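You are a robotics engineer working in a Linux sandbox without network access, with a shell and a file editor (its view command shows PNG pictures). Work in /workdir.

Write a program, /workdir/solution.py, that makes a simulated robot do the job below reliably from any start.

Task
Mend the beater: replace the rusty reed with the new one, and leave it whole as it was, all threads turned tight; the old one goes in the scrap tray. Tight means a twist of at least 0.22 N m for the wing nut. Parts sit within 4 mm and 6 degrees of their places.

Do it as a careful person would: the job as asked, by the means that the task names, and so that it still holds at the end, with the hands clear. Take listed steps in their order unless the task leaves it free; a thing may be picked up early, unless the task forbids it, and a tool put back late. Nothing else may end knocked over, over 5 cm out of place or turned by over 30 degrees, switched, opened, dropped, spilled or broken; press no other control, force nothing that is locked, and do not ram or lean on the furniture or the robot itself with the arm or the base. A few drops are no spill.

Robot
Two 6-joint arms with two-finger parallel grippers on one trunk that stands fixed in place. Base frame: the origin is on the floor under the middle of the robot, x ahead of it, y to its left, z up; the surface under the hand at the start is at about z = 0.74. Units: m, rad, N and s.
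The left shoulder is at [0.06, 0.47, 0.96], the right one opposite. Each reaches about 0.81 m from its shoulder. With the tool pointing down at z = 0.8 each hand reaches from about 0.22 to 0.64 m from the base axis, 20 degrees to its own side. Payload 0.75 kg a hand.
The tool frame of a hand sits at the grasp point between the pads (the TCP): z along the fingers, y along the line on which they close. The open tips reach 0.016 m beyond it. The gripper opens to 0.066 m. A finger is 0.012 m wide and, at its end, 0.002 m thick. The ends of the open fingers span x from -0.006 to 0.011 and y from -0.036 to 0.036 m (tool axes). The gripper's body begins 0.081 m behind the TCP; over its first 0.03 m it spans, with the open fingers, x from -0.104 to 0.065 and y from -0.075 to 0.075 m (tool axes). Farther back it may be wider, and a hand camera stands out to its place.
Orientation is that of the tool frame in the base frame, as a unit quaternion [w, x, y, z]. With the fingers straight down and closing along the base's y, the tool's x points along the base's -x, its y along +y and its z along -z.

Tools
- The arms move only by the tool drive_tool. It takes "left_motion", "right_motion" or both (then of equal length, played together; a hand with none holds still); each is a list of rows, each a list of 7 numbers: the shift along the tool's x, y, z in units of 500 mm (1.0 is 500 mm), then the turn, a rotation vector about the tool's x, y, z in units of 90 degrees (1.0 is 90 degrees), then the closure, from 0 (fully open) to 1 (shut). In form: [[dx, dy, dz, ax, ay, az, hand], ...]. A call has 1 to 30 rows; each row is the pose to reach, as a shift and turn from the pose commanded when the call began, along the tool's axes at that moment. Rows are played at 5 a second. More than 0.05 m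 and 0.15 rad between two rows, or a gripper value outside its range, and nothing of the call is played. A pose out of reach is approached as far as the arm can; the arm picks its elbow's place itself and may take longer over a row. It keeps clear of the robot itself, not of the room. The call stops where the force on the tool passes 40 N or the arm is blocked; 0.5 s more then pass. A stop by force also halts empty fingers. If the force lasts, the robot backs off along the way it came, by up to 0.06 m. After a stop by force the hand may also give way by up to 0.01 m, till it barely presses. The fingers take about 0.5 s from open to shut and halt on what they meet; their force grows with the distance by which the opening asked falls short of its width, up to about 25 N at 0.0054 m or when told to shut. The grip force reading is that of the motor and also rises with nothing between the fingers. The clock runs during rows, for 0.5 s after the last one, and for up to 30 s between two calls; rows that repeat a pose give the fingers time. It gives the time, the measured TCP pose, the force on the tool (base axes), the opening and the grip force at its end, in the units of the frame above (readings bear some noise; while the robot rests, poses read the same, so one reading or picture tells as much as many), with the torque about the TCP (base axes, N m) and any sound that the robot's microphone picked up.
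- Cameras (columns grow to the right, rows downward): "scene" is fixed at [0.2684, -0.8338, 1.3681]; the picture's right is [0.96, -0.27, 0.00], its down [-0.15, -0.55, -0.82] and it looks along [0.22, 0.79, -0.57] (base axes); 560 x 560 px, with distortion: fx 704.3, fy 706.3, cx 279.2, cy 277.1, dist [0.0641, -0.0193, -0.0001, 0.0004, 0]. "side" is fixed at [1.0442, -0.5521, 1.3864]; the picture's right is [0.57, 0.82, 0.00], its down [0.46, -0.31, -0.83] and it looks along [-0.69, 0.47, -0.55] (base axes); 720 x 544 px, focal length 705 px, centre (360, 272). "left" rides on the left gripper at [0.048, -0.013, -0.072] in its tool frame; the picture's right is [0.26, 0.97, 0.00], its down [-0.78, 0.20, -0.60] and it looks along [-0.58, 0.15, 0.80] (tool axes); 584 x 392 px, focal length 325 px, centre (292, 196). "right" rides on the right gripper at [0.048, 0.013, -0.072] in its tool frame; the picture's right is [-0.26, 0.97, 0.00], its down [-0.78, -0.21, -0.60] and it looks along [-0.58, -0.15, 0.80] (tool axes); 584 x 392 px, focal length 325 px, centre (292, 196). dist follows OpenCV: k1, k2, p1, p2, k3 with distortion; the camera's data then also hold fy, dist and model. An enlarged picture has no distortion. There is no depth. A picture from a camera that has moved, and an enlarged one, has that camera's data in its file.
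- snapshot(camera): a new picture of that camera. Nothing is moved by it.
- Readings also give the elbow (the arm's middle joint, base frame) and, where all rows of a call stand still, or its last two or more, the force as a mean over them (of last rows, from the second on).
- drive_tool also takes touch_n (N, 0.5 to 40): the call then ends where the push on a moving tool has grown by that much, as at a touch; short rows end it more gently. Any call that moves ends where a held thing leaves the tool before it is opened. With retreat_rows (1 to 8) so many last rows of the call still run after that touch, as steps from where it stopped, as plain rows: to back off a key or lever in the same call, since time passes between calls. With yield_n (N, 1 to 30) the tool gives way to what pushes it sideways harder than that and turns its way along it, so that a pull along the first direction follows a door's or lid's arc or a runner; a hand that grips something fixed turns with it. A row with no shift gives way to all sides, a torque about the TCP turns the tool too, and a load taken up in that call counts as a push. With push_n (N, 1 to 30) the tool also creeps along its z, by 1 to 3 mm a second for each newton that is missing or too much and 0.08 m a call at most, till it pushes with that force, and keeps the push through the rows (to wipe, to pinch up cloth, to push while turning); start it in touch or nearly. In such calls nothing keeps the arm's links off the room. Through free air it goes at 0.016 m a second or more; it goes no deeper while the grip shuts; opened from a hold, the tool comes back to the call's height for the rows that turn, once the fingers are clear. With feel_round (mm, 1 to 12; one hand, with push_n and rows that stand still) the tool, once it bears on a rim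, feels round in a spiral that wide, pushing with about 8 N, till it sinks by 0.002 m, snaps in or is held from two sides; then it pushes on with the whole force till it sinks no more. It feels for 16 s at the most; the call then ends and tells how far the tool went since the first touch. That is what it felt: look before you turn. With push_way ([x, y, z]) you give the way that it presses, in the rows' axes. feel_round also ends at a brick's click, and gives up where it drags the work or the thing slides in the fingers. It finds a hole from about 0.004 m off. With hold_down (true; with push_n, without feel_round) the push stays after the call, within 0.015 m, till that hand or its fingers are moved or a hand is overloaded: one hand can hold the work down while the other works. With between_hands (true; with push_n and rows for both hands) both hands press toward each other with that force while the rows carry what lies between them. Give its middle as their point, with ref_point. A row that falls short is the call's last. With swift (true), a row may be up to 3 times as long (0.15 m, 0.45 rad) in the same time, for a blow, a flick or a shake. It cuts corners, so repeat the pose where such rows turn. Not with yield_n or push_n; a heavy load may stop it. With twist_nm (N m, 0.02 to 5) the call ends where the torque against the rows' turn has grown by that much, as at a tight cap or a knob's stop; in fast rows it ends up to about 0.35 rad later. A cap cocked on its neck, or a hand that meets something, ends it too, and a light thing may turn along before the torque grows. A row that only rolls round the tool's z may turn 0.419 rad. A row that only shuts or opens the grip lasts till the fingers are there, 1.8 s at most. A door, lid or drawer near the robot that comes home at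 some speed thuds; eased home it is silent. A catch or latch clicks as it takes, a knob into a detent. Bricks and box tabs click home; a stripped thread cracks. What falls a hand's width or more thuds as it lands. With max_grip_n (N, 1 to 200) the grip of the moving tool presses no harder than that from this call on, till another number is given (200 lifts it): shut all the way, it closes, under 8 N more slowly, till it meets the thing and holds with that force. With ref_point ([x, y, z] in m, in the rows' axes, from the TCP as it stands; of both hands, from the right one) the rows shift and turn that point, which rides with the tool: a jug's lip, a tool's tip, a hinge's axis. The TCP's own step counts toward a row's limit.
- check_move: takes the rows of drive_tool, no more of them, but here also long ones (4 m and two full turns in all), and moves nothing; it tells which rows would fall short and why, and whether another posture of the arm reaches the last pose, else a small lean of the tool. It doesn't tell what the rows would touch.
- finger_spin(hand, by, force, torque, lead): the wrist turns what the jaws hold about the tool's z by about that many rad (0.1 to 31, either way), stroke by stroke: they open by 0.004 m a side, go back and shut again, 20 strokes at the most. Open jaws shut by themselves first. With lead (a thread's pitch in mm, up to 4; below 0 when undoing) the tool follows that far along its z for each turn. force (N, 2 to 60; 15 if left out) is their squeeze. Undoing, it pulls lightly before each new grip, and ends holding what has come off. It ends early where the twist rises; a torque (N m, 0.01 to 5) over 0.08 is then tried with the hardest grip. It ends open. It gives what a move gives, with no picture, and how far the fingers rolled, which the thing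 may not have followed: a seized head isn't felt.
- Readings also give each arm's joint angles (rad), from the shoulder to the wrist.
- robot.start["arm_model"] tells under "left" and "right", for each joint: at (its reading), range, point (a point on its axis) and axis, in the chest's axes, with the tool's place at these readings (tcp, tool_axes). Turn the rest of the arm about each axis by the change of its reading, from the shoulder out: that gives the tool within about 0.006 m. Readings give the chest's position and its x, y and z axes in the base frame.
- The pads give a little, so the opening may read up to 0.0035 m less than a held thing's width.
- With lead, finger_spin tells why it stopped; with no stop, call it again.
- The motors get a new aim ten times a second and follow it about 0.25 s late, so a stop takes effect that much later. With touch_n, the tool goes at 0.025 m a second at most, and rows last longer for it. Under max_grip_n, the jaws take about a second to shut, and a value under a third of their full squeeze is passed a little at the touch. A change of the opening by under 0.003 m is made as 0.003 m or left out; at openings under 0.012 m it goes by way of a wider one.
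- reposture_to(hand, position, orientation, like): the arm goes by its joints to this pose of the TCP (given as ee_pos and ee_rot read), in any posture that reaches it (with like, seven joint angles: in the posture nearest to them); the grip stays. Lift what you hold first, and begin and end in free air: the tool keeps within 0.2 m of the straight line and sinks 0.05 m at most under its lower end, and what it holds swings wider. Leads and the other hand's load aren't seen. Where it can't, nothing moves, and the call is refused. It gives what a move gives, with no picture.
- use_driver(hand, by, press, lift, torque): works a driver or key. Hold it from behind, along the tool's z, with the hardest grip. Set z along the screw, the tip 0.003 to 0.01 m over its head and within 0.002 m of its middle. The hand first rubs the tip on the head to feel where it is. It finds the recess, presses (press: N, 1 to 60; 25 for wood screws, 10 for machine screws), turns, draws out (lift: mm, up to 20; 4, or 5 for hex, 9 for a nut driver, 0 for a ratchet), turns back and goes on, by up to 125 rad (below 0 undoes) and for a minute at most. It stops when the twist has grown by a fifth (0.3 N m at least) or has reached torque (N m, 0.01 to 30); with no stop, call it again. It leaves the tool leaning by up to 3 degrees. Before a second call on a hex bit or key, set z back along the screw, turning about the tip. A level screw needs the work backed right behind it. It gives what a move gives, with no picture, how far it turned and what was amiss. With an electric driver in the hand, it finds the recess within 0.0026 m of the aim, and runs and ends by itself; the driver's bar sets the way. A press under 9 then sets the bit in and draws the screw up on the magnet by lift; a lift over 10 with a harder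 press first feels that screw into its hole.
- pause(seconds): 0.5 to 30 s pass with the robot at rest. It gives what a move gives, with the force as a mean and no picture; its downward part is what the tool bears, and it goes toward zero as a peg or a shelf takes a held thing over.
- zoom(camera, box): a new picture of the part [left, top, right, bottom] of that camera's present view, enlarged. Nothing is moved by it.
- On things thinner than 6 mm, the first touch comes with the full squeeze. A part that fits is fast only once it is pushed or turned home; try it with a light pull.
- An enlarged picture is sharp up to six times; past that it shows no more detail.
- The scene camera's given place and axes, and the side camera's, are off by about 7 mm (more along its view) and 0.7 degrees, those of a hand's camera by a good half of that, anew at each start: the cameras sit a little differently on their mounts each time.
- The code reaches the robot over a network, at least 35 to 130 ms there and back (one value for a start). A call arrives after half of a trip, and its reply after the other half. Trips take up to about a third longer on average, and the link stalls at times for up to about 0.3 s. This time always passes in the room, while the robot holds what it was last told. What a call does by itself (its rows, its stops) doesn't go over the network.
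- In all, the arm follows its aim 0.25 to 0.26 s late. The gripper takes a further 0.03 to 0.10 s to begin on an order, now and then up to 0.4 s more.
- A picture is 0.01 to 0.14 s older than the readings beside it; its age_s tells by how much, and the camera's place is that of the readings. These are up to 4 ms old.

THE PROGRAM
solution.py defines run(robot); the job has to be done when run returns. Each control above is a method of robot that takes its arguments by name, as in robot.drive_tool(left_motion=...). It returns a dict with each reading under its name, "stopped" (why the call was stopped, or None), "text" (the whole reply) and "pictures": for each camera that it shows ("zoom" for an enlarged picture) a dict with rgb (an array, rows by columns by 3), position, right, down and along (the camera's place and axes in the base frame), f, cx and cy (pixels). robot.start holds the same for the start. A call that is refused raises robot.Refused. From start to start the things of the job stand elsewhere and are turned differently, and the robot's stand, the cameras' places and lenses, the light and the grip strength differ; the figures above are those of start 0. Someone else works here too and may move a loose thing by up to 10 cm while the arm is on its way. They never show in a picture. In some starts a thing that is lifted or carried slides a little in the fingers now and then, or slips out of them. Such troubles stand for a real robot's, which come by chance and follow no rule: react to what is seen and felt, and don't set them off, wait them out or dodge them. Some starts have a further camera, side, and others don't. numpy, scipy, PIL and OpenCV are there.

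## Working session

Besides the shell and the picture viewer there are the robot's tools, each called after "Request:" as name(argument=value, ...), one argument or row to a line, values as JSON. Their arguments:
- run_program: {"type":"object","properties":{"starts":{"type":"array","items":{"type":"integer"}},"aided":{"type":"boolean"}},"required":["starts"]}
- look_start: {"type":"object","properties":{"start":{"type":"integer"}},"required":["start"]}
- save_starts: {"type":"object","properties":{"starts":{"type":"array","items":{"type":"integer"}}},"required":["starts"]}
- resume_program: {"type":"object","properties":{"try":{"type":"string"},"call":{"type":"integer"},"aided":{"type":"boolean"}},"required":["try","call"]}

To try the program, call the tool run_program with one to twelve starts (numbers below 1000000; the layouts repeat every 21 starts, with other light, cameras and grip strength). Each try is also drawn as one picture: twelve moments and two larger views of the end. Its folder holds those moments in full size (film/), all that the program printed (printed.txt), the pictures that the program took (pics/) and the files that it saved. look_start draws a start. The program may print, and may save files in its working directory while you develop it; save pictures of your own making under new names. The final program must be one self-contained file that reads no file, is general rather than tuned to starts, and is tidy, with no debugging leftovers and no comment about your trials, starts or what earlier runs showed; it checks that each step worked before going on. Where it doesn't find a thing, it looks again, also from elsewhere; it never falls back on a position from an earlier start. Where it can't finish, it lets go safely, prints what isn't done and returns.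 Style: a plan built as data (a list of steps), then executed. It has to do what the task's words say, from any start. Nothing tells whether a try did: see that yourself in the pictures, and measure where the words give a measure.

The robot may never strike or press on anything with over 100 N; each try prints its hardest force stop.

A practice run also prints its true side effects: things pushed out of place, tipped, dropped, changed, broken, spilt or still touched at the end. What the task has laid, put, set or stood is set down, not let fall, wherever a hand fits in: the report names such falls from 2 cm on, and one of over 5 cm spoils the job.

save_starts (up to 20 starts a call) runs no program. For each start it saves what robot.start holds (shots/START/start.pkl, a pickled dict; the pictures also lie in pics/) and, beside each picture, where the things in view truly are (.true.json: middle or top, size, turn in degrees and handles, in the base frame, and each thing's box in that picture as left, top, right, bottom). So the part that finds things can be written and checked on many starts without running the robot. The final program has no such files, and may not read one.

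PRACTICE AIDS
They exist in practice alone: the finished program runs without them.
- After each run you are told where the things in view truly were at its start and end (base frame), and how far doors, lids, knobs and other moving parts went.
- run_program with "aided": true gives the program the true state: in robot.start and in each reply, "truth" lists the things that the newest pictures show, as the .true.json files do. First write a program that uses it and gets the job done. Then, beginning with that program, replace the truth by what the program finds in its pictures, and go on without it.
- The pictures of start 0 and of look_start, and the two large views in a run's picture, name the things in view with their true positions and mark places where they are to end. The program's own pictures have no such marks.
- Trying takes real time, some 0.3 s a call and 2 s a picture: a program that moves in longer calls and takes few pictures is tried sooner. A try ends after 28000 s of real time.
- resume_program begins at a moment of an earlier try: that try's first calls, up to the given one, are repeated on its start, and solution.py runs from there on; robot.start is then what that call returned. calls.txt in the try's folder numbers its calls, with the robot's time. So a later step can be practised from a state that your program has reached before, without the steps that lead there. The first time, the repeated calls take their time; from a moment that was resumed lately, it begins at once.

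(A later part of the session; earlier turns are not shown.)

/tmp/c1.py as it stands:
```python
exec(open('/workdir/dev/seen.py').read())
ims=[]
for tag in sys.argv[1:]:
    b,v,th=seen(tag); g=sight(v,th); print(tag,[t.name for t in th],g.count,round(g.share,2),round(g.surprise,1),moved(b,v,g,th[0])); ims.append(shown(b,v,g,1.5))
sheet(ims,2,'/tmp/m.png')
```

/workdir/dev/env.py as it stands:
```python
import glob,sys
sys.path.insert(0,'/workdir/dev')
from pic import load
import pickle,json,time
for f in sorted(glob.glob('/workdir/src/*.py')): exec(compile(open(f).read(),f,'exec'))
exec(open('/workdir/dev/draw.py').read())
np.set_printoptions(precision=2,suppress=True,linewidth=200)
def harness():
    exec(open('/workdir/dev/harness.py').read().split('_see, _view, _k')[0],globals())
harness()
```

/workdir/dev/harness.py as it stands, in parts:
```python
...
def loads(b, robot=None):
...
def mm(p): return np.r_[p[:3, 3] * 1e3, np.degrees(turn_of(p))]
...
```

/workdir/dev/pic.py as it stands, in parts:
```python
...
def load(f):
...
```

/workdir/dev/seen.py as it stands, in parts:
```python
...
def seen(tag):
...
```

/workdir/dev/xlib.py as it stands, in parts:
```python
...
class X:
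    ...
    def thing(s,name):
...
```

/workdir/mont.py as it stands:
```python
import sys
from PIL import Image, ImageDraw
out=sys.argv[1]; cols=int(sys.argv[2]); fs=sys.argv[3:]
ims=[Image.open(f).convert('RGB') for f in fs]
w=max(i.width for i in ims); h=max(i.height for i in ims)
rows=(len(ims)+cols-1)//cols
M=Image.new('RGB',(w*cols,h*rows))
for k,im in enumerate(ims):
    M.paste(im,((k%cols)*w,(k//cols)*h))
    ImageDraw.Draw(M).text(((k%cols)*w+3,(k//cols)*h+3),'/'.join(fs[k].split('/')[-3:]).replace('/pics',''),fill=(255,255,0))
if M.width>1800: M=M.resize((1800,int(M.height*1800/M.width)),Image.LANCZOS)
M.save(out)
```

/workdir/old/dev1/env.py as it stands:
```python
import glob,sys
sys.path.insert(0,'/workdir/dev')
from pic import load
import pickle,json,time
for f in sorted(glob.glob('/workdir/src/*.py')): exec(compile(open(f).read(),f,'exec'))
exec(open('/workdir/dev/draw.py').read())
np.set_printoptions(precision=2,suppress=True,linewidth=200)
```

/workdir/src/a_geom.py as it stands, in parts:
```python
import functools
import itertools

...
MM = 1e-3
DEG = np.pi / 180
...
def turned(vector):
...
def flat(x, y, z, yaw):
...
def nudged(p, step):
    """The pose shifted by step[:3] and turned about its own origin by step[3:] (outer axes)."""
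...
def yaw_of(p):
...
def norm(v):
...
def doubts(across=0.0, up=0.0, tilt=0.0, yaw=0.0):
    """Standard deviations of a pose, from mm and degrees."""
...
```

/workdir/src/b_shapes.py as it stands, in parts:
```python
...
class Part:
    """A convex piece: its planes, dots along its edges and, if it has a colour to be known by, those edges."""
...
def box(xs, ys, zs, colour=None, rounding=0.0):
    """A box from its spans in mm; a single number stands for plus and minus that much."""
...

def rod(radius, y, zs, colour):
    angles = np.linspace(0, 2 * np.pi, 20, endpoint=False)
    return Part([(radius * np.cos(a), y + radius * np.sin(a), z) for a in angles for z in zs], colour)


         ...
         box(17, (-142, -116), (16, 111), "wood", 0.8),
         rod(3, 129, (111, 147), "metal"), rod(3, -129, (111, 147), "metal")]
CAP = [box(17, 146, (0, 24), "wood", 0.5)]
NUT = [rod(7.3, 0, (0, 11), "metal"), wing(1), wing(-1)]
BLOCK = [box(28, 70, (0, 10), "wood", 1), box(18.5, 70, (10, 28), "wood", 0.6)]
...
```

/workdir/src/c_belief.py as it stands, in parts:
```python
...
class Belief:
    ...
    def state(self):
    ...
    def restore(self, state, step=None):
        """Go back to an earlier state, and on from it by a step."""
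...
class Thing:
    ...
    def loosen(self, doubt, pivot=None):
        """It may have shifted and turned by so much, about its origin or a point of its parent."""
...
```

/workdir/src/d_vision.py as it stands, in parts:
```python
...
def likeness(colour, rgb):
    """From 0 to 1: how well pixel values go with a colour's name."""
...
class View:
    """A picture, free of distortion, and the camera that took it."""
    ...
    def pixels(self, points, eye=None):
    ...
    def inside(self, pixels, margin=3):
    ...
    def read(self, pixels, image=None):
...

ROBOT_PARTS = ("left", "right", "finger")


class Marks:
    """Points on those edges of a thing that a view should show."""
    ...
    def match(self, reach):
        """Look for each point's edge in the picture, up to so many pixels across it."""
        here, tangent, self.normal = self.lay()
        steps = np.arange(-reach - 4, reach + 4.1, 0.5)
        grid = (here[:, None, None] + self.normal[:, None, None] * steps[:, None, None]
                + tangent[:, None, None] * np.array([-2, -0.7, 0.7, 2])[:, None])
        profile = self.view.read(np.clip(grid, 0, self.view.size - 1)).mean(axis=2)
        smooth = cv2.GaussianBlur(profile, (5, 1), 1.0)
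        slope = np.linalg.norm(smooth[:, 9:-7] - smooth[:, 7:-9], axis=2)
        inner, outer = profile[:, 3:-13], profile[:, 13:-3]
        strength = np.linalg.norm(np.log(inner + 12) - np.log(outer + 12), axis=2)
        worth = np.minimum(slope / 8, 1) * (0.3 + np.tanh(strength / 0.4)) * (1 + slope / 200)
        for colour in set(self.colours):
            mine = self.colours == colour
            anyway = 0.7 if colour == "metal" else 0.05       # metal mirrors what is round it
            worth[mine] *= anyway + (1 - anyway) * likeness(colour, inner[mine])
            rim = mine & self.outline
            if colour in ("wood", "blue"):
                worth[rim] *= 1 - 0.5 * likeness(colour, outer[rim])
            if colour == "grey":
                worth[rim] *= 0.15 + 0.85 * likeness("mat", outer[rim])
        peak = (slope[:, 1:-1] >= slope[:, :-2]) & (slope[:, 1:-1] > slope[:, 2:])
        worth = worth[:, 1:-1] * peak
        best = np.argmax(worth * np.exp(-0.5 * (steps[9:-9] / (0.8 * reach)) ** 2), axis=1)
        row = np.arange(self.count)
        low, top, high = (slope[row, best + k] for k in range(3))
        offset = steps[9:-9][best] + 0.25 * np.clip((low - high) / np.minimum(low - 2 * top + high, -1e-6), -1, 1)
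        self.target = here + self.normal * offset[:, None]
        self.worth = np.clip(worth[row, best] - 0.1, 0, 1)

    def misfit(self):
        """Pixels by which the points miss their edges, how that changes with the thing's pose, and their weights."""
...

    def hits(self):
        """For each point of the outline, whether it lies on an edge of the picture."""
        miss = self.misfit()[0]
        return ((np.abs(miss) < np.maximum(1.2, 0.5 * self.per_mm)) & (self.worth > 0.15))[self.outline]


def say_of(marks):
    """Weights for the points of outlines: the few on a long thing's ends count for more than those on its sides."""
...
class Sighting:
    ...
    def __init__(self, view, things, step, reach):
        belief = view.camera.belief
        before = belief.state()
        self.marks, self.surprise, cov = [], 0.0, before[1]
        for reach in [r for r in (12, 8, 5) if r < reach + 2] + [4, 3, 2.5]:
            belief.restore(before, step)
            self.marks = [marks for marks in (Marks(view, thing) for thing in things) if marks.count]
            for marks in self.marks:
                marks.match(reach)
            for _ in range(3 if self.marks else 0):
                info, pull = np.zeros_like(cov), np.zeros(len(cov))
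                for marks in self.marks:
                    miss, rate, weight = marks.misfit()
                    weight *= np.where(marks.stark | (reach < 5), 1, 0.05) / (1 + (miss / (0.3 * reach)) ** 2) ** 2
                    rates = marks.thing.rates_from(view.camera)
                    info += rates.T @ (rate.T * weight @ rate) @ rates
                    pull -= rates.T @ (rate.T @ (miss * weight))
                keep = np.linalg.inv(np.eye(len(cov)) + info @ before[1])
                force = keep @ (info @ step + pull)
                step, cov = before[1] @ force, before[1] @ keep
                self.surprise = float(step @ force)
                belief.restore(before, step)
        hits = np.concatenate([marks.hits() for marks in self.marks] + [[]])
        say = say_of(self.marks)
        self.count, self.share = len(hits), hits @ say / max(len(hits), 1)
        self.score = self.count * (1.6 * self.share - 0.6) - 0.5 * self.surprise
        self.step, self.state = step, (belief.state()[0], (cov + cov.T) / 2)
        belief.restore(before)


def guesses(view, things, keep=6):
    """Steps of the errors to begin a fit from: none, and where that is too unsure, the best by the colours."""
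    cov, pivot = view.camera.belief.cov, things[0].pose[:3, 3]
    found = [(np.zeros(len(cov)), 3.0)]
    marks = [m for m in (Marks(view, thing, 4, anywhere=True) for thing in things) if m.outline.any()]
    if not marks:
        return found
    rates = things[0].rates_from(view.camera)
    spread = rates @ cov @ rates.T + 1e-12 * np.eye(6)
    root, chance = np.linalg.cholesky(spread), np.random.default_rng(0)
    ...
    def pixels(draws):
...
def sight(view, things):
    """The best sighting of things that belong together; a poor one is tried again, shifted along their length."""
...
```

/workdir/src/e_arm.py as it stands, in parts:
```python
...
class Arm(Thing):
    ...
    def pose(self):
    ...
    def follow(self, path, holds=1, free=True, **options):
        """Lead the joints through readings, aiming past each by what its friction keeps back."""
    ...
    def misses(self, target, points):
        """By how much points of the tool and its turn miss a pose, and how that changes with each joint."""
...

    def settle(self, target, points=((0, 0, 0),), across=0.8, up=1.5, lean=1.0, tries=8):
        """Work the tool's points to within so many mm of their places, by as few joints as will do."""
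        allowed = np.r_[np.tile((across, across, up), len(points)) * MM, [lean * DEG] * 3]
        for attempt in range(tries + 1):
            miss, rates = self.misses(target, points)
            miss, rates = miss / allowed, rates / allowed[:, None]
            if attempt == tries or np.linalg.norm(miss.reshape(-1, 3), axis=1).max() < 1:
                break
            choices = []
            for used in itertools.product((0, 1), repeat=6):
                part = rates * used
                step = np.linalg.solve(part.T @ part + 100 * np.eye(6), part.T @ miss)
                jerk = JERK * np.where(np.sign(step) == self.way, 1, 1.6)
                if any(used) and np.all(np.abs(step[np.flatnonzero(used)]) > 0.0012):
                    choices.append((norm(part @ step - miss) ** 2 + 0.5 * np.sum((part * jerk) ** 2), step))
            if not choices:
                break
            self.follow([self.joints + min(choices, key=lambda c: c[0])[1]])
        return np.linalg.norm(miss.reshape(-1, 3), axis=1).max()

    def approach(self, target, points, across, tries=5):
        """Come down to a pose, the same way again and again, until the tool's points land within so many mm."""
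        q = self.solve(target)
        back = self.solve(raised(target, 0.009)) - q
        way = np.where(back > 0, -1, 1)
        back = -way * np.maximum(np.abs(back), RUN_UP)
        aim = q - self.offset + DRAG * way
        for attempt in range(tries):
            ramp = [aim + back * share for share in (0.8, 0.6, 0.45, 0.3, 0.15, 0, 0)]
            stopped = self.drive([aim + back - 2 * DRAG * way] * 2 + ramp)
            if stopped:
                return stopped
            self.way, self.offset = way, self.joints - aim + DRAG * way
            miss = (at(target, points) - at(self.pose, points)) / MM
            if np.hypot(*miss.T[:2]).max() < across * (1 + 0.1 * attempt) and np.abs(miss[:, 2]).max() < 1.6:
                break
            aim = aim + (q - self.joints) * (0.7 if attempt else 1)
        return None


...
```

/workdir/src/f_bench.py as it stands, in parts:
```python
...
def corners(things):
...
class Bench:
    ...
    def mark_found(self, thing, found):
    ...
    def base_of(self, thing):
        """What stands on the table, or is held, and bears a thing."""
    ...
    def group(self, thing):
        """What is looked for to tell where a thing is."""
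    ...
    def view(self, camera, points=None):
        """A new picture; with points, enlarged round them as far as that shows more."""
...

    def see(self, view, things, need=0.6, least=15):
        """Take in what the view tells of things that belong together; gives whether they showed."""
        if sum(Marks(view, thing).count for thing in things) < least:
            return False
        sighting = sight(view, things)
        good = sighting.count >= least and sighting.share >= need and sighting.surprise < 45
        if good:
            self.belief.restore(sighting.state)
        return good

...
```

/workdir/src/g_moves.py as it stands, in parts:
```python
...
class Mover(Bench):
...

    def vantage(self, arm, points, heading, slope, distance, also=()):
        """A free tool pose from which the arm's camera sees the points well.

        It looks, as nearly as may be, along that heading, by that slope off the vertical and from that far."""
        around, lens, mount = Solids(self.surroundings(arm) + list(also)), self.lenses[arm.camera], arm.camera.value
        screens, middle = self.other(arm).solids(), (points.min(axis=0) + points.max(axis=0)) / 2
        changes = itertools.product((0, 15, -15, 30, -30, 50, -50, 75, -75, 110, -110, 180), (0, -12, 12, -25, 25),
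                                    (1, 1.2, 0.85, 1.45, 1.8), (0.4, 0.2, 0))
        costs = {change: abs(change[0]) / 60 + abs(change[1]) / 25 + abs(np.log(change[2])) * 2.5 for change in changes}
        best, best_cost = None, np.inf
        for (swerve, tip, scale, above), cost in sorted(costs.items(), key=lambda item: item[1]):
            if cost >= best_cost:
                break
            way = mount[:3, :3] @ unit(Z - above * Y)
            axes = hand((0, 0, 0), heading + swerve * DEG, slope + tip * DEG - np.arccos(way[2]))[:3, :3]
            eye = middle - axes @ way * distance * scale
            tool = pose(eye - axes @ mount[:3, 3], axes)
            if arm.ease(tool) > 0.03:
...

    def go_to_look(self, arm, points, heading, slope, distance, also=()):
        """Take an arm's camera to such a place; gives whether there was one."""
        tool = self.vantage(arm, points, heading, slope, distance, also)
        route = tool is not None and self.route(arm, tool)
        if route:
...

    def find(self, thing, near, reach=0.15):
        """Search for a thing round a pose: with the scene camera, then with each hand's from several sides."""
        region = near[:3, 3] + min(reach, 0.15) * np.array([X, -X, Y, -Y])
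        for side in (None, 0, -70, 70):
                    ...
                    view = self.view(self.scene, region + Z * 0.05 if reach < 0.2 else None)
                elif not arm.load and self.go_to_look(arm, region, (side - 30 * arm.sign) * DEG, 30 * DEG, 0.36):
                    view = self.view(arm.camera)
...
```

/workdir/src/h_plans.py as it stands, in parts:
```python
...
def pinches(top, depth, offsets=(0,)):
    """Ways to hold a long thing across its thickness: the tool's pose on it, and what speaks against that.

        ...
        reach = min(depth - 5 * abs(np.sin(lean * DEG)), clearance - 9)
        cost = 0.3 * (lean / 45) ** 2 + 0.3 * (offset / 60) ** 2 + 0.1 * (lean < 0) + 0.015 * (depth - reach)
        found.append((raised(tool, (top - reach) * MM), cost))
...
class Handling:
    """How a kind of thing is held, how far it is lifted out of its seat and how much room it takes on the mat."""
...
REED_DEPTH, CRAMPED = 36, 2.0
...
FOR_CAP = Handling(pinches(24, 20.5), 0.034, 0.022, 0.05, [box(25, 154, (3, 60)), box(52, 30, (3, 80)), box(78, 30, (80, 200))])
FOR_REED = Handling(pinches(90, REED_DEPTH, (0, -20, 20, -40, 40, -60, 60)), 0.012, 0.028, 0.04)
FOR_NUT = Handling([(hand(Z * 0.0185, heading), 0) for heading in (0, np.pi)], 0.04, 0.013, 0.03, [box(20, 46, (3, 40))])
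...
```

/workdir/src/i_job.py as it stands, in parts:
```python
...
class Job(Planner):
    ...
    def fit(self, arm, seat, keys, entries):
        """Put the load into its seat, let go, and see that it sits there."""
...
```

View /tmp/m.png

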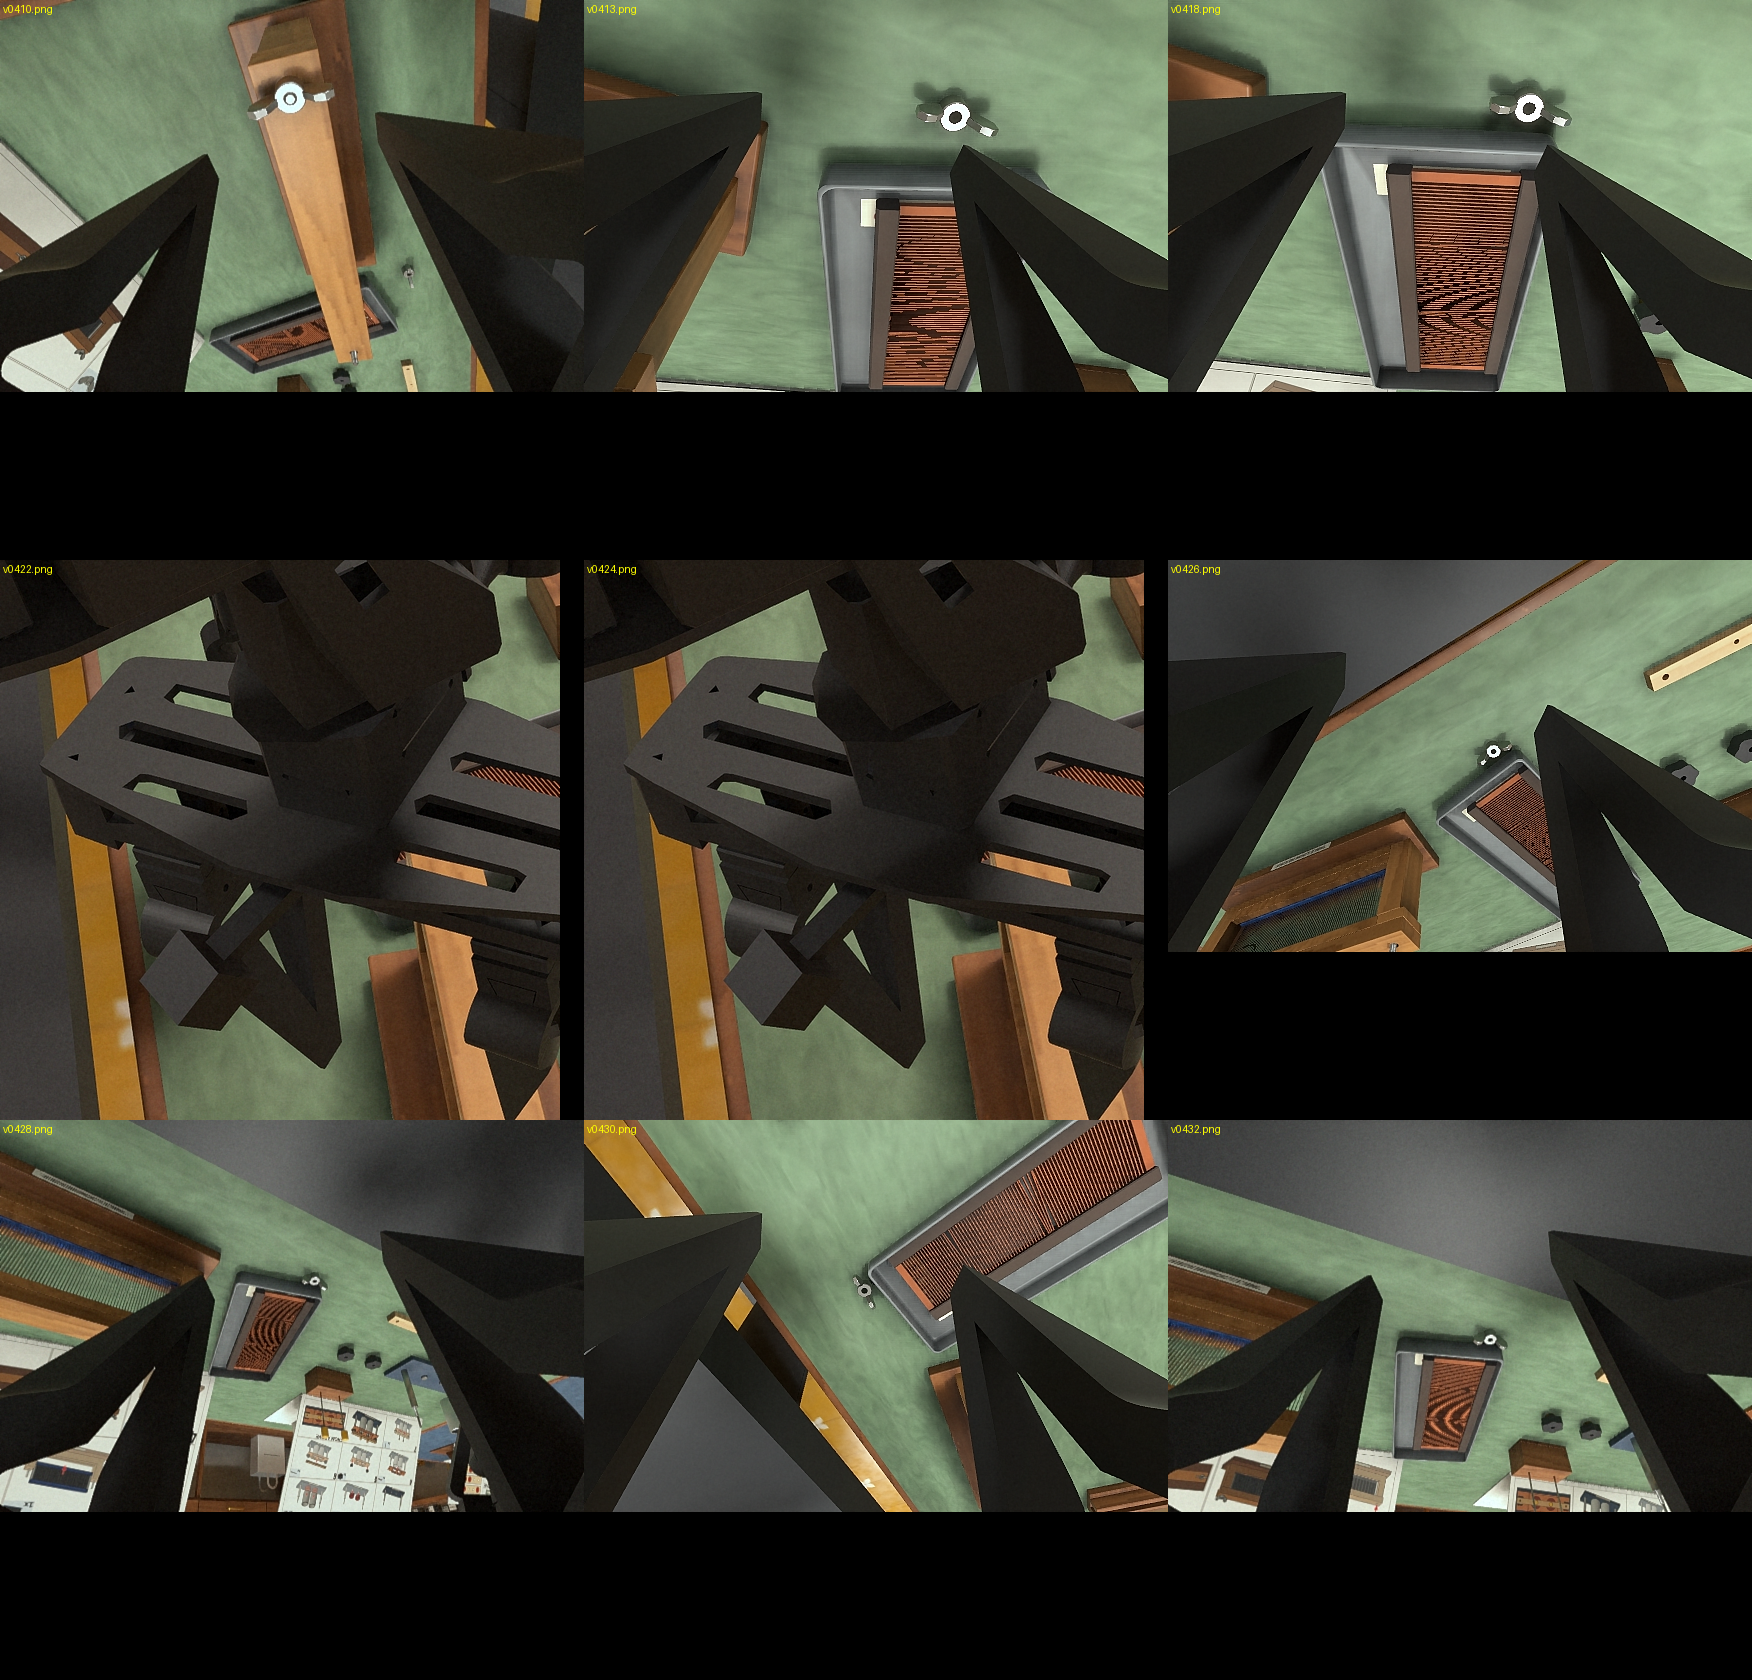

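```bash
cd /workdir; F=""; for s in 0 2 3 4 9 18; do n=$(grep ' align' runs/020_start$s/trace.txt | head -1 | cut -d' ' -f1); F="$F $(ls runs/020_start$s/see0${n}_*.jpg | tail -1) $(ls runs/020_start$s/see0$((n-1))_*.jpg | head -1)"; done; echo $F; python mont.py /tmp/m.png 4 $F
```

```text
runs/020_start0/see0234_092.jpg runs/020_start0/see0233_090.jpg runs/020_start2/see0245_101.jpg runs/020_start2/see0244_098.jpg runs/020_start3/see0262_107.jpg runs/020_start3/see0261_104.jpg runs/020_start4/see0249_101.jpg runs/020_start4/see0248_098.jpg runs/020_start9/see0237_095.jpg runs/020_start9/see0236_092.jpg runs/020_start18/see0238_097.jpg runs/020_start18/see0237_094.jpg
```

View /tmp/m.png

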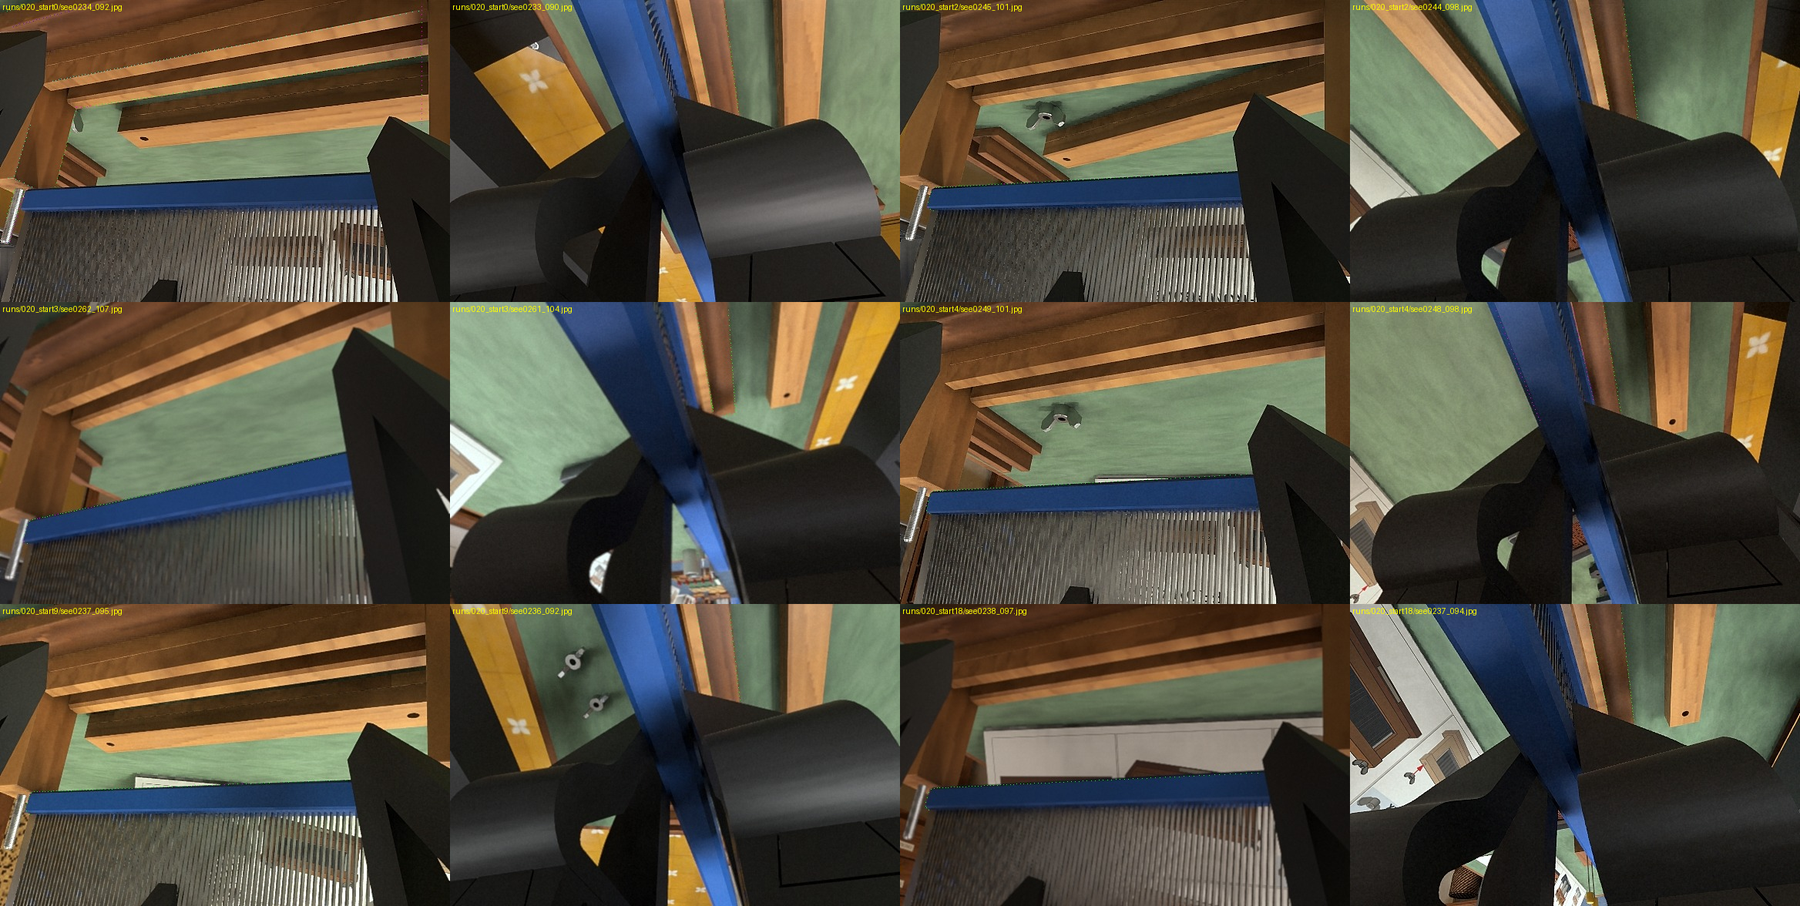

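```bash
cd /workdir; mkdir -p old/v20 && cp src/*.py old/v20/; python - <<'E'
import re
p='src/d_vision.py'; s=open(p).read()
s=s.replace('''        self.worth = np.clip(worth[row, best] - 0.1, 0, 1)
''','''        self.worth = np.clip(worth[row, best] - 0.1, 0, 1)
        self.bare = likeness("mat", profile[:, len(steps) // 2 - 7]) * (self.colours != "metal")
''')
s=s.replace('''    def hits(self):
        """For each point of the outline, whether it lies on an edge of the picture."""
        miss = self.misfit()[0]
        return ((np.abs(miss) < np.maximum(1.2, 0.5 * self.per_mm)) & (self.worth > 0.15))[self.outline]
''','''    def votes(self):
        """For each point of the outline, how it speaks for the fit or against it: most where the mat shows instead."""
        miss = self.misfit()[0]
        hit = (np.abs(miss) < np.maximum(1.2, 0.5 * self.per_mm)) & (self.worth > 0.15)
        doubtful = np.where(self.colours == "metal", 0.8, 0.55)
        return (np.where(hit, 1, -doubtful - self.bare) * np.where(self.stark, 1, 0.5))[self.outline]
''')
s=s.replace('''        hits = np.concatenate([marks.hits() for marks in self.marks] + [[]])
        say = say_of(self.marks)
        self.count, self.share = len(hits), hits @ say / max(len(hits), 1)
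        self.score = self.count * (1.6 * self.share - 0.6) - 0.5 * self.surprise
''','''        votes = np.concatenate([marks.votes() for marks in self.marks] + [[]]) * say_of(self.marks)
        self.count, self.share = len(votes), votes.clip(0).sum() / max(np.abs(votes).sum(), 1)
        self.score = votes.sum() - 0.5 * self.surprise
''')
open(p,'w').write(s)
E
cat > dev/reg.py <<'E'
# shares of recorded looks as they were, and with the thing falsely displaced
exec(open('/workdir/dev/seen.py').read())
import re,collections,random
random.seed(int(sys.argv[2])); rng=np.random.default_rng(int(sys.argv[2]))
L=collections.defaultdict(list)
for f in sorted(glob.glob(f'/workdir/runs/{sys.argv[1]}*/sees.txt')):
    for l in open(f):
        m=re.match(r'(see\d+_\d+) (\S+) +(.*?) ok=(\w+) n=(\d+) share=([\d.]+)',l)
        if m and m[3]!='finger+finger' and int(m[1][3:7])>0 and m[4]=='True' and '_start14' not in f: L[m[3].replace('right ','').replace('left ','')].append((f.split('/')[3]+'/'+m[1],float(m[6])))
for k,v in L.items():
    good,bad=[],[]
    for tag,old in random.sample(v,min(len(v),int(sys.argv[3]))):
        b,vw,th=seen(tag); g=sight(vw,th); good.append((g.share,tag))
        t=b.base_of(th[0]) if k!='nut' else th[0]
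        if t.parent in b.arms: continue
        a=rng.uniform(0,7); t.value=nudged(t.value,np.r_[np.array([np.cos(a),np.sin(a),0])*rng.uniform(.025,.09),0,0,rng.normal()*.15]); t.loosen(doubts(4,yaw=1.5))
        if sum(Marks(vw,x).count for x in th)<15: continue
        g=sight(vw,th)
        if g.count>=15: bad.append((g.share,tag,g.count))
    print(k,len(good),'right',np.percentile([g[0] for g in good],[0,5,10,25,50]),'wrong',len(bad),np.percentile([g[0] for g in bad] or [0],[50,75,90,95,100]),min(good)[1],max(bad,default=[0,''])[1:],flush=True)
E
export OMP_NUM_THREADS=1 OPENBLAS_NUM_THREADS=1; python /tmp/c1.py 020_start9/see0243_102 020_start9/see0277_127 020_start3/see0443_212 020_start3/see0194_075; (python dev/reg.py 020 1 40 > /tmp/r1.txt & python dev/reg.py 020 2 40 > /tmp/r2.txt; wait); cat /tmp/r1.txt /tmp/r2.txt
```

```text
020_start9/see0243_102 ['beater'] 121 0.97 1.4 [ 5.81  1.35  0.02 -0.   -0.   -0.18]
020_start9/see0277_127 ['beater'] 126 0.81 0.2 [-0.12 -0.08  0.04 -0.01  0.    0.07]
020_start3/see0443_212 ['beater', 'cap'] 117 0.8 1.0 [ 0.71  0.39  1.89  0.15 -0.12 -0.17]
020_start3/see0194_075 ['beater'] 152 0.59 2.6 [ 0.48  0.44  0.29  0.03 -0.06  0.03]
beater+cap 40 right [0.8  0.88 0.92 0.95 0.97] wrong 40 [0.28 0.41 0.75 0.87 0.93] 020_start3/see0124_048 ('020_start3/see0016_010', 208)
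new reed+reed block 32 right [0.87 0.88 0.89 0.93 0.95] wrong 32 [0.25 0.5  0.83 0.93 1.  ] 020_start4/see0030_019 ('020_start3/see0226_088', 25)
scrap tray 20 right [0.75 0.77 0.83 0.93 0.97] wrong 20 [0.32 0.5  0.98 1.   1.  ] 020_start7/see0034_020 ('020_start4/see0217_081', 51)
nut 40 right [0.8  0.84 0.88 0.91 0.93] wrong 17 [0.56 0.64 0.69 0.74 0.75] 020_start18/see0174_061 ('020_start0/see0409_200', 86)
beater 40 right [0.86 0.89 0.91 0.93 0.96] wrong 37 [0.38 0.54 0.76 0.87 1.  ] 020_start18/see0255_114 ('020_start9/see0249_103', 19)
cap 40 right [0.91 0.93 0.98 0.99 1.  ] wrong 8 [0.08 0.21 0.51 0.76 1.  ] 020_start18/see0284_129 ('020_start3/see0188_070', 127)
rusty reed 23 right [0.73 0.81 0.85 0.91 0.96] wrong 9 [0.24 0.37 0.44 0.44 0.45] 020_start3/see0192_074 ('020_start7/see0190_072', 24)
reed block 5 right [0.9  0.91 0.91 0.93 0.94] wrong 5 [0.14 0.24 0.29 0.31 0.33] 020_start4/see0235_086 ('020_start3/see0232_089', 52)
new reed 40 right [0.86 0.91 0.92 0.97 0.99] wrong 2 [0.28 0.29 0.29 0.29 0.29] 020_start9/see0382_206 ('020_start9/see0382_206', 67)
beater+cap 40 right [0.91 0.94 0.94 0.96 0.97] wrong 39 [0.31 0.51 0.74 0.82 0.99] 020_start3/see0122_046 ('020_start2/see0349_171', 72)
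new reed+reed block 32 right [0.87 0.88 0.89 0.93 0.95] wrong 32 [0.22 0.53 0.81 0.96 0.97] 020_start4/see0030_019 ('020_start2/see0027_018', 159)
scrap tray 20 right [0.75 0.77 0.83 0.93 0.97] wrong 19 [0.45 0.8  0.99 0.99 1.  ] 020_start7/see0034_020 ('020_start3/see0213_084', 40)
nut 40 right [0.8  0.82 0.86 0.91 0.93] wrong 16 [0.49 0.68 0.73 0.78 0.79] 020_start4/see0088_039 ('020_start0/see0083_035', 31)
beater 40 right [0.89 0.91 0.91 0.96 1.  ] wrong 35 [0.32 0.52 0.68 0.86 1.  ] 020_start0/see0230_088 ('020_start9/see0330_163', 38)
cap 40 right [0.91 0.98 0.98 0.99 1.  ] wrong 15 [0.32 0.75 1.   1.   1.  ] 020_start18/see0297_145 ('020_start18/see0191_068', 122)
rusty reed 23 right [0.73 0.81 0.85 0.91 0.96] wrong 10 [0.23 0.66 0.7  0.81 0.93] 020_start3/see0192_074 ('020_start7/see0192_074', 100)
reed block 5 right [0.9  0.91 0.91 0.93 0.94] wrong 5 [0.25 0.27 0.7  0.84 0.98] 020_start4/see0235_086 ('020_start4/see0235_086', 45)
new reed 40 right [0.84 0.9  0.91 0.97 0.99] wrong 1 [0.06 0.06 0.06 0.06 0.06] 020_start9/see0376_200 ('020_start0/see0253_110', 76)
```

```bash
cd /workdir; python - <<'E'
p='src/f_bench.py'; s=open(p).read()
a=s.index('    def see(self, view'); 
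s=s[:a]+'''    def see(self, view, things, need=0.72):
        """Take in what the view tells of things that belong together; gives whether they showed."""
        sighting = in_view(view, things) and sight(view, things)
        good = bool(sighting) and sighting.is_good(need)
        if good:
            self.belief.restore(sighting.state)
        return good

    def see_again(self, view, thing, doubt, pivot=None, need=0.72):
        """The same for a thing that may have been moved by about so much; it takes clear signs to believe that."""
        before, things, fits = self.belief.state(), self.group(thing), []
        if not in_view(view, things):
            return False
        for share in (0, 0.2, 1, 0.25):
            self.belief.restore(before)
            if share == 0.25:                         # once more, from where the widest fit took it
                thing.value = fits[-1][0].state[0][self.belief.things.index(thing)]
            thing.loosen(share * doubt, pivot)
            fits.append((sight(view, things), self.belief.state(), need if share <= 0.2 else max(need, 0.8)))
            if fits[0][0].share > 0.96 and fits[0][0].surprise < 8:
                break
        fits = [(fit, state) for fit, state, least in fits if fit.is_good(least)]
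        best = max((fit.score for fit, _ in fits), default=0)
        self.belief.restore(next((state for fit, state in fits if fit.score + 0.1 * fit.count + 3 > best), before))
        return bool(fits) and self.see(view, things, need)

    def hubs(self, view, near, reach):
        """Poses where a view shows something like a nut's top, a ring round a dark hole; the likeliest first."""
        offsets = np.moveaxis(np.mgrid[-reach:reach:MM, -reach:reach:MM], 0, 2)
        points = np.dstack([offsets + near[:2, 3], np.full(offsets.shape[:2], self.table.pose[2, 3] + 0.011)])
        picture = np.log(view.read(view.pixels(points))[..., ::2].sum(axis=2) + 30)
        radius = np.hypot(*np.mgrid[-10:11, -10:11])
        hole, ring, round_it = (cv2.filter2D(picture, -1, zone / zone.sum())
                                for zone in (radius < 2.3, (radius > 4) & (radius < 6.5), (radius > 8) & (radius < 10)))
        score, found = np.minimum(ring - hole, 2 * (ring - round_it) + 0.3), []
        for nut in self.nuts.values():
            score[np.linalg.norm(points - nut.pose[:3, 3], axis=2) < 0.02 * nut.found] = 0
        while len(found) < 5 and score.max() > 0.1:
            found.append(points.reshape(-1, 3)[np.argmax(score)])
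            score[np.linalg.norm(points - found[-1], axis=2) < 0.01] = 0
        return [flat(*point, yaw * DEG) for point in found for yaw in range(0, 180, 30)]

    def search(self, view, thing, near, reach):
        """Look for a thing that stands on the table, outward from a pose."""
        before, was_found, small = self.belief.state(), thing.found, thing.shape is NUT
        if small:
            places, doubt = self.hubs(view, near, reach), doubts(1.5, yaw=12)
        else:
            steps = itertools.product(np.arange(-4, 5) * 0.12, np.arange(-4, 5) * 0.12, np.array([0, 40, -40, 90]) * DEG)
            steps = sorted((s for s in steps if np.hypot(*s[:2]) <= reach), key=lambda s: np.hypot(*s[:2]) + 0.12 * abs(s[2]))
            places, doubt = [pose((x, y, 0)) @ near @ turned(Z * yaw) for x, y, yaw in steps], doubts(44, yaw=14)
        self.mark_found(thing, True)

        def tried(place, share):
            self.belief.restore(before)
            thing.place(flat(*place[:2, 3], 0, yaw_of(place)), share * doubt, self.table)
            if not view.inside(view.pixels(thing.pose[:3, 3]), -40):
                return None
            sighting = sight(view, self.group(thing))
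            self.belief.restore(sighting.state)
            sighting.place = thing.pose
            whole = view.inside(view.pixels(corners([thing]))).mean() > 0.45 and thing.pose[0, 3] > 0.19
            return sighting if whole and sighting.count > (20 if small else 40) and sighting.share > 0.45 else None

        best = None
        for place in places:
            if 0.19 < place[0, 3] < 0.7 and (small or not (best and best.share > 0.87)):
                sighting = tried(place, 1)
                again = sighting and tried(sighting.place, 0.3)
                best = max(filter(None, (best, sighting, again)), key=lambda s: s.score, default=None)
        found = best is not None and best.share > 0.72
        self.belief.restore(best.state if found else before)
        self.mark_found(thing, was_found or found)
        return found
'''
open(p,'w').write(s)
p='src/d_vision.py'; s=open(p).read()
s=s.replace('''        belief.restore(before)


def guesses''','''        belief.restore(before)

    def is_good(self, need):
        return self.count >= FEWEST_MARKS and self.share >= need and self.surprise < 45


def in_view(view, things):
    """Whether enough of these things should show in the view."""
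    return sum(Marks(view, thing).outline.sum() for thing in things) >= FEWEST_MARKS


def guesses''')
s=s.replace('''ROBOT_PARTS = ("left", "right", "finger")
''','''ROBOT_PARTS, FEWEST_MARKS = ("left", "right", "finger"), 15
''')
open(p,'w').write(s)
E
grep -n 'self.look(\|\.look(' src/*.py
cat > /tmp/c2.py <<'E'
exec(open('/workdir/dev/seen.py').read())
def raw(d,n,state):
    b=loads(open(state,'rb').read()); name,focal,centre=pickle.load(open(f'{d}/v{n:04d}.pkl','rb'))
    L={i:r for i,t,k,r in pickle.load(open(d+'/log.pkl','rb'))}; r=L[max(i for i in L if i<=n and 'left_ee_pos' in L[i])]
    for a in b.arms: a.read(r)
    cam=[t for t in b.belief.things if t.name==name][0]
    v=View(dict(f=focal[0],fy=focal[1],cx=centre[0]+.5,cy=centre[1]+.5,rgb=cv2.imread(f'{d}/v{n:04d}.png')[:,:,::-1]),cam)
    return b,v,[t for i in L if i<=n for t in L[i].get('truth',[]) if t['name']=='wing nut' and t['centre'][2]<.8][-1]
if __name__=='__main__':
  d='/workdir/runs/020_start2'
  for n in (413,418,426,428,430,432,435):
    b,v,t=raw(d,n,glob.glob(d+'/stateR_418.pkl')[0]); nut=b.nuts['left']; near=nut.pose; nut.found=False; t0=time.time()
    hubs=np.array([h[:2,3] for h in b.hubs(v,near,.15)[::6]])*1e3
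    ok=b.search(v,nut,near,.15); print(n,ok,mm(nut.pose),t['centre'],t['yaw'],hubs.round().tolist(),round(time.time()-t0,1))
E
export OMP_NUM_THREADS=1 OPENBLAS_NUM_THREADS=1; python /tmp/c2.py
```

```text
413 True [300.81 125.08 738.18   0.     0.     0.64] [0.304, 0.148, 0.75] -88.0 [[301.0, 125.0], [444.0, 137.0], [438.0, 151.0], [399.0, 219.0], [439.0, 172.0]] 7.2
418 True [308.86 164.93 738.18   0.     0.     3.95] [0.308, 0.167, 0.75] -86.0 [[309.0, 165.0], [450.0, 173.0], [403.0, 274.0], [450.0, 185.0], [450.0, 198.0]] 8.4
426 True [309.84 161.14 738.16   0.     0.     3.25] [0.308, 0.167, 0.75] -86.0 [[310.0, 161.0], [368.0, 98.0], [316.0, 169.0], [316.0, 153.0], [446.0, 136.0]] 8.9
428 False [300.82 125.08 738.16  -0.     0.     0.6 ] [0.308, 0.167, 0.75] -86.0 [[307.0, 166.0], [317.0, 161.0], [437.0, 165.0], [450.0, 174.0], [395.0, 177.0]] 3.7
430 True [308.77 163.67 738.21   0.     0.     3.61] [0.308, 0.167, 0.75] -86.0 [[309.0, 163.0], [318.0, 168.0], [159.0, 184.0], [318.0, 180.0], [384.0, 94.0]] 8.0
432 True [ 306.87  165.91  738.17   -0.     -0.   -176.39] [0.308, 0.167, 0.75] -86.0 [[307.0, 166.0], [316.0, 161.0], [345.0, 170.0], [355.0, 122.0], [349.0, 152.0]] 8.5
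435 False [300.82 125.08 738.16  -0.     0.     0.6 ] [0.308, 0.167, 0.75] -86.0 [[307.0, 165.0], [305.0, 155.0], [409.0, -12.0], [315.0, 158.0], [401.0, -5.0]] 7.8
```

```bash
cd /workdir; python - <<'E'
def edit(p,*pairs):
    s=open(p).read()
    for a,b in pairs:
        assert s.count(a)==1,(p,a,s.count(a)); s=s.replace(a,b)
    open(p,'w').write(s)
edit('src/a_geom.py',('import functools\n','import contextlib\nimport functools\n'))
edit('src/b_shapes.py',('''def rod(radius, y, zs, colour):
    angles = np.linspace(0, 2 * np.pi, 20, endpoint=False)
    return Part([(radius * np.cos(a), y + radius * np.sin(a), z) for a in angles for z in zs], colour)
''','''def rod(y, *rings):
    """A round piece of metal, from the radius and the height of each of its rings."""
    angles = np.linspace(0, 2 * np.pi, 20, endpoint=False)
    return Part([(radius * np.cos(a), y + radius * np.sin(a), z) for a in angles for radius, z in rings], "metal")
'''),('''         rod(3, 129, (111, 147), "metal"), rod(3, -129, (111, 147), "metal")]''',
'''         *(rod(y, (3, 111), (3, 145.3), (2.1, 147)) for y in (129, -129))]'''),
('rod(7.3, 0, (0, 11), "metal")','rod(0, (7.3, 0), (7.3, 11))'))
edit('src/e_arm.py',('''        for attempt in range(tries + 1):
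            miss, rates = self.misses(target, points)
            miss, rates = miss / allowed, rates / allowed[:, None]
            if attempt == tries or np.linalg''','''        for _ in range(tries):
            miss, rates = self.misses(target, points)
            miss, rates = miss / allowed, rates / allowed[:, None]
            if np.linalg'''),
('''            if not choices:
                break
            self.follow([self.joints + min(choices, key=lambda c: c[0])[1]])
        return np.linalg.norm(miss.reshape(-1, 3), axis=1).max()
''','''            stopped = choices and self.follow([self.joints + min(choices, key=lambda c: c[0])[1]])
            if stopped:
                return stopped
        return None
'''),
('def settle(self, target, points=((0, 0, 0),), across=0.8, up=1.5, lean=1.0, tries=8):','def settle(self, target, points, across, up, lean, tries):'),
('def approach(self, target, points, across, tries=5):','def approach(self, target, points, across, up, tries=5):'),
('np.abs(miss[:, 2]).max() < 1.6:','np.abs(miss[:, 2]).max() < up:'))
edit('src/g_moves.py',
('''        changes = itertools.product((0, 15, -15, 30, -30, 50, -50, 75, -75, 110, -110, 180), (0, -12, 12, -25, 25),
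                                    (1, 1.2, 0.85, 1.45, 1.8), (0.4, 0.2, 0))
''','''        swerves = [s for s in (0, 15, -15, 30, -30, 50, -50, 75, -75, 110, -110, 180) if abs(s) <= leeway]
        changes = itertools.product(swerves, (0, -12, 12, -25, 25), (1, 1.2, 0.85, 1.45, 1.8), (0.4, 0.2, 0))
'''),
('def vantage(self, arm, points, heading, slope, distance, also=()):','def vantage(self, arm, points, heading, slope, distance, also=(), leeway=180):'),
('''        It looks, as nearly as may be, along that heading, by that slope off the vertical and from that far."""''',
'''        It looks, as nearly as may be, along that heading, by that slope off the vertical and from that far;
        the heading may be missed by so many degrees."""'''),
('''    def go_to_look(self, arm, points, heading, slope, distance, also=()):
        """Take an arm's camera to such a place; gives whether there was one."""
        tool = self.vantage(arm, points, heading, slope, distance, also)
''','''    def go_to_look(self, arm, *wishes):
        """Take a free arm's camera to such a place; gives whether there was one."""
        tool = None if arm.load else self.vantage(arm, *wishes)
'''),
('elif not arm.load and self.go_to_look(arm, region, (side - 30 * arm.sign) * DEG, 30 * DEG, 0.36):','elif self.go_to_look(arm, region, (side - 30 * arm.sign) * DEG, 30 * DEG, 0.3 if thing.shape is NUT else 0.36):'),
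('region = near[:3, 3] + min(reach, 0.15) * np.array([X, -X, Y, -Y])','region = near[:3, 3] + min(0.7 * reach, 0.15) * np.array([X, -X, Y, -Y])'))
edit('src/h_plans.py',
('FOR_REED = Handling(pinches(90, REED_DEPTH, (0, -20, 20, -40, 40, -60, 60)), 0.012, 0.028, 0.04)',
 'FOR_REED = Handling(pinches(90, REED_DEPTH, (0, -13, 13, -26, 26)), 0.012, 0.028, 0.04, [box(30, 122, (3, 95))])'),
('0.3 * (offset / 60) ** 2','0.3 * (offset / 30) ** 2'))
E
export OMP_NUM_THREADS=1 OPENBLAS_NUM_THREADS=1; (python dev/t5.py 0 1 2 3 4 5 6 7 8 9 10 > /tmp/r1.txt 2>&1 & python dev/t5.py 11 12 13 14 15 16 17 18 19 20 > /tmp/r2.txt 2>&1; wait); cat /tmp/r1.txt /tmp/r2.txt | tail -8
```

```text
                      ~~~~~~~~~~~^^^^^^^^^^^^^^^^^^^^^^^^^^
  File "/workdir/src/i_job.py", line 344, in insert
    self.align(arm, aside @ raised(seat, entry + 0.003), keys, cameras, across, entry == entries[0][0])
    ~~~~~~~~~~^^^^^^^^^^^^^^^^^^^^^^^^^^^^^^^^^^^^^^^^^^^^^^^^^^^^^^^^^^^^^^^^^^^^^^^^^^^^^^^^^^^^^^^^^
  File "/workdir/src/i_job.py", line 323, in align
    self.check(arm, arm.approach(target, at(thing.value, keys), across))
                    ~~~~~~~~~~~~^^^^^^^^^^^^^^^^^^^^^^^^^^^^^^^^^^^^^^^
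TypeError: Arm.approach() missing 1 required positional argument: 'up'
```

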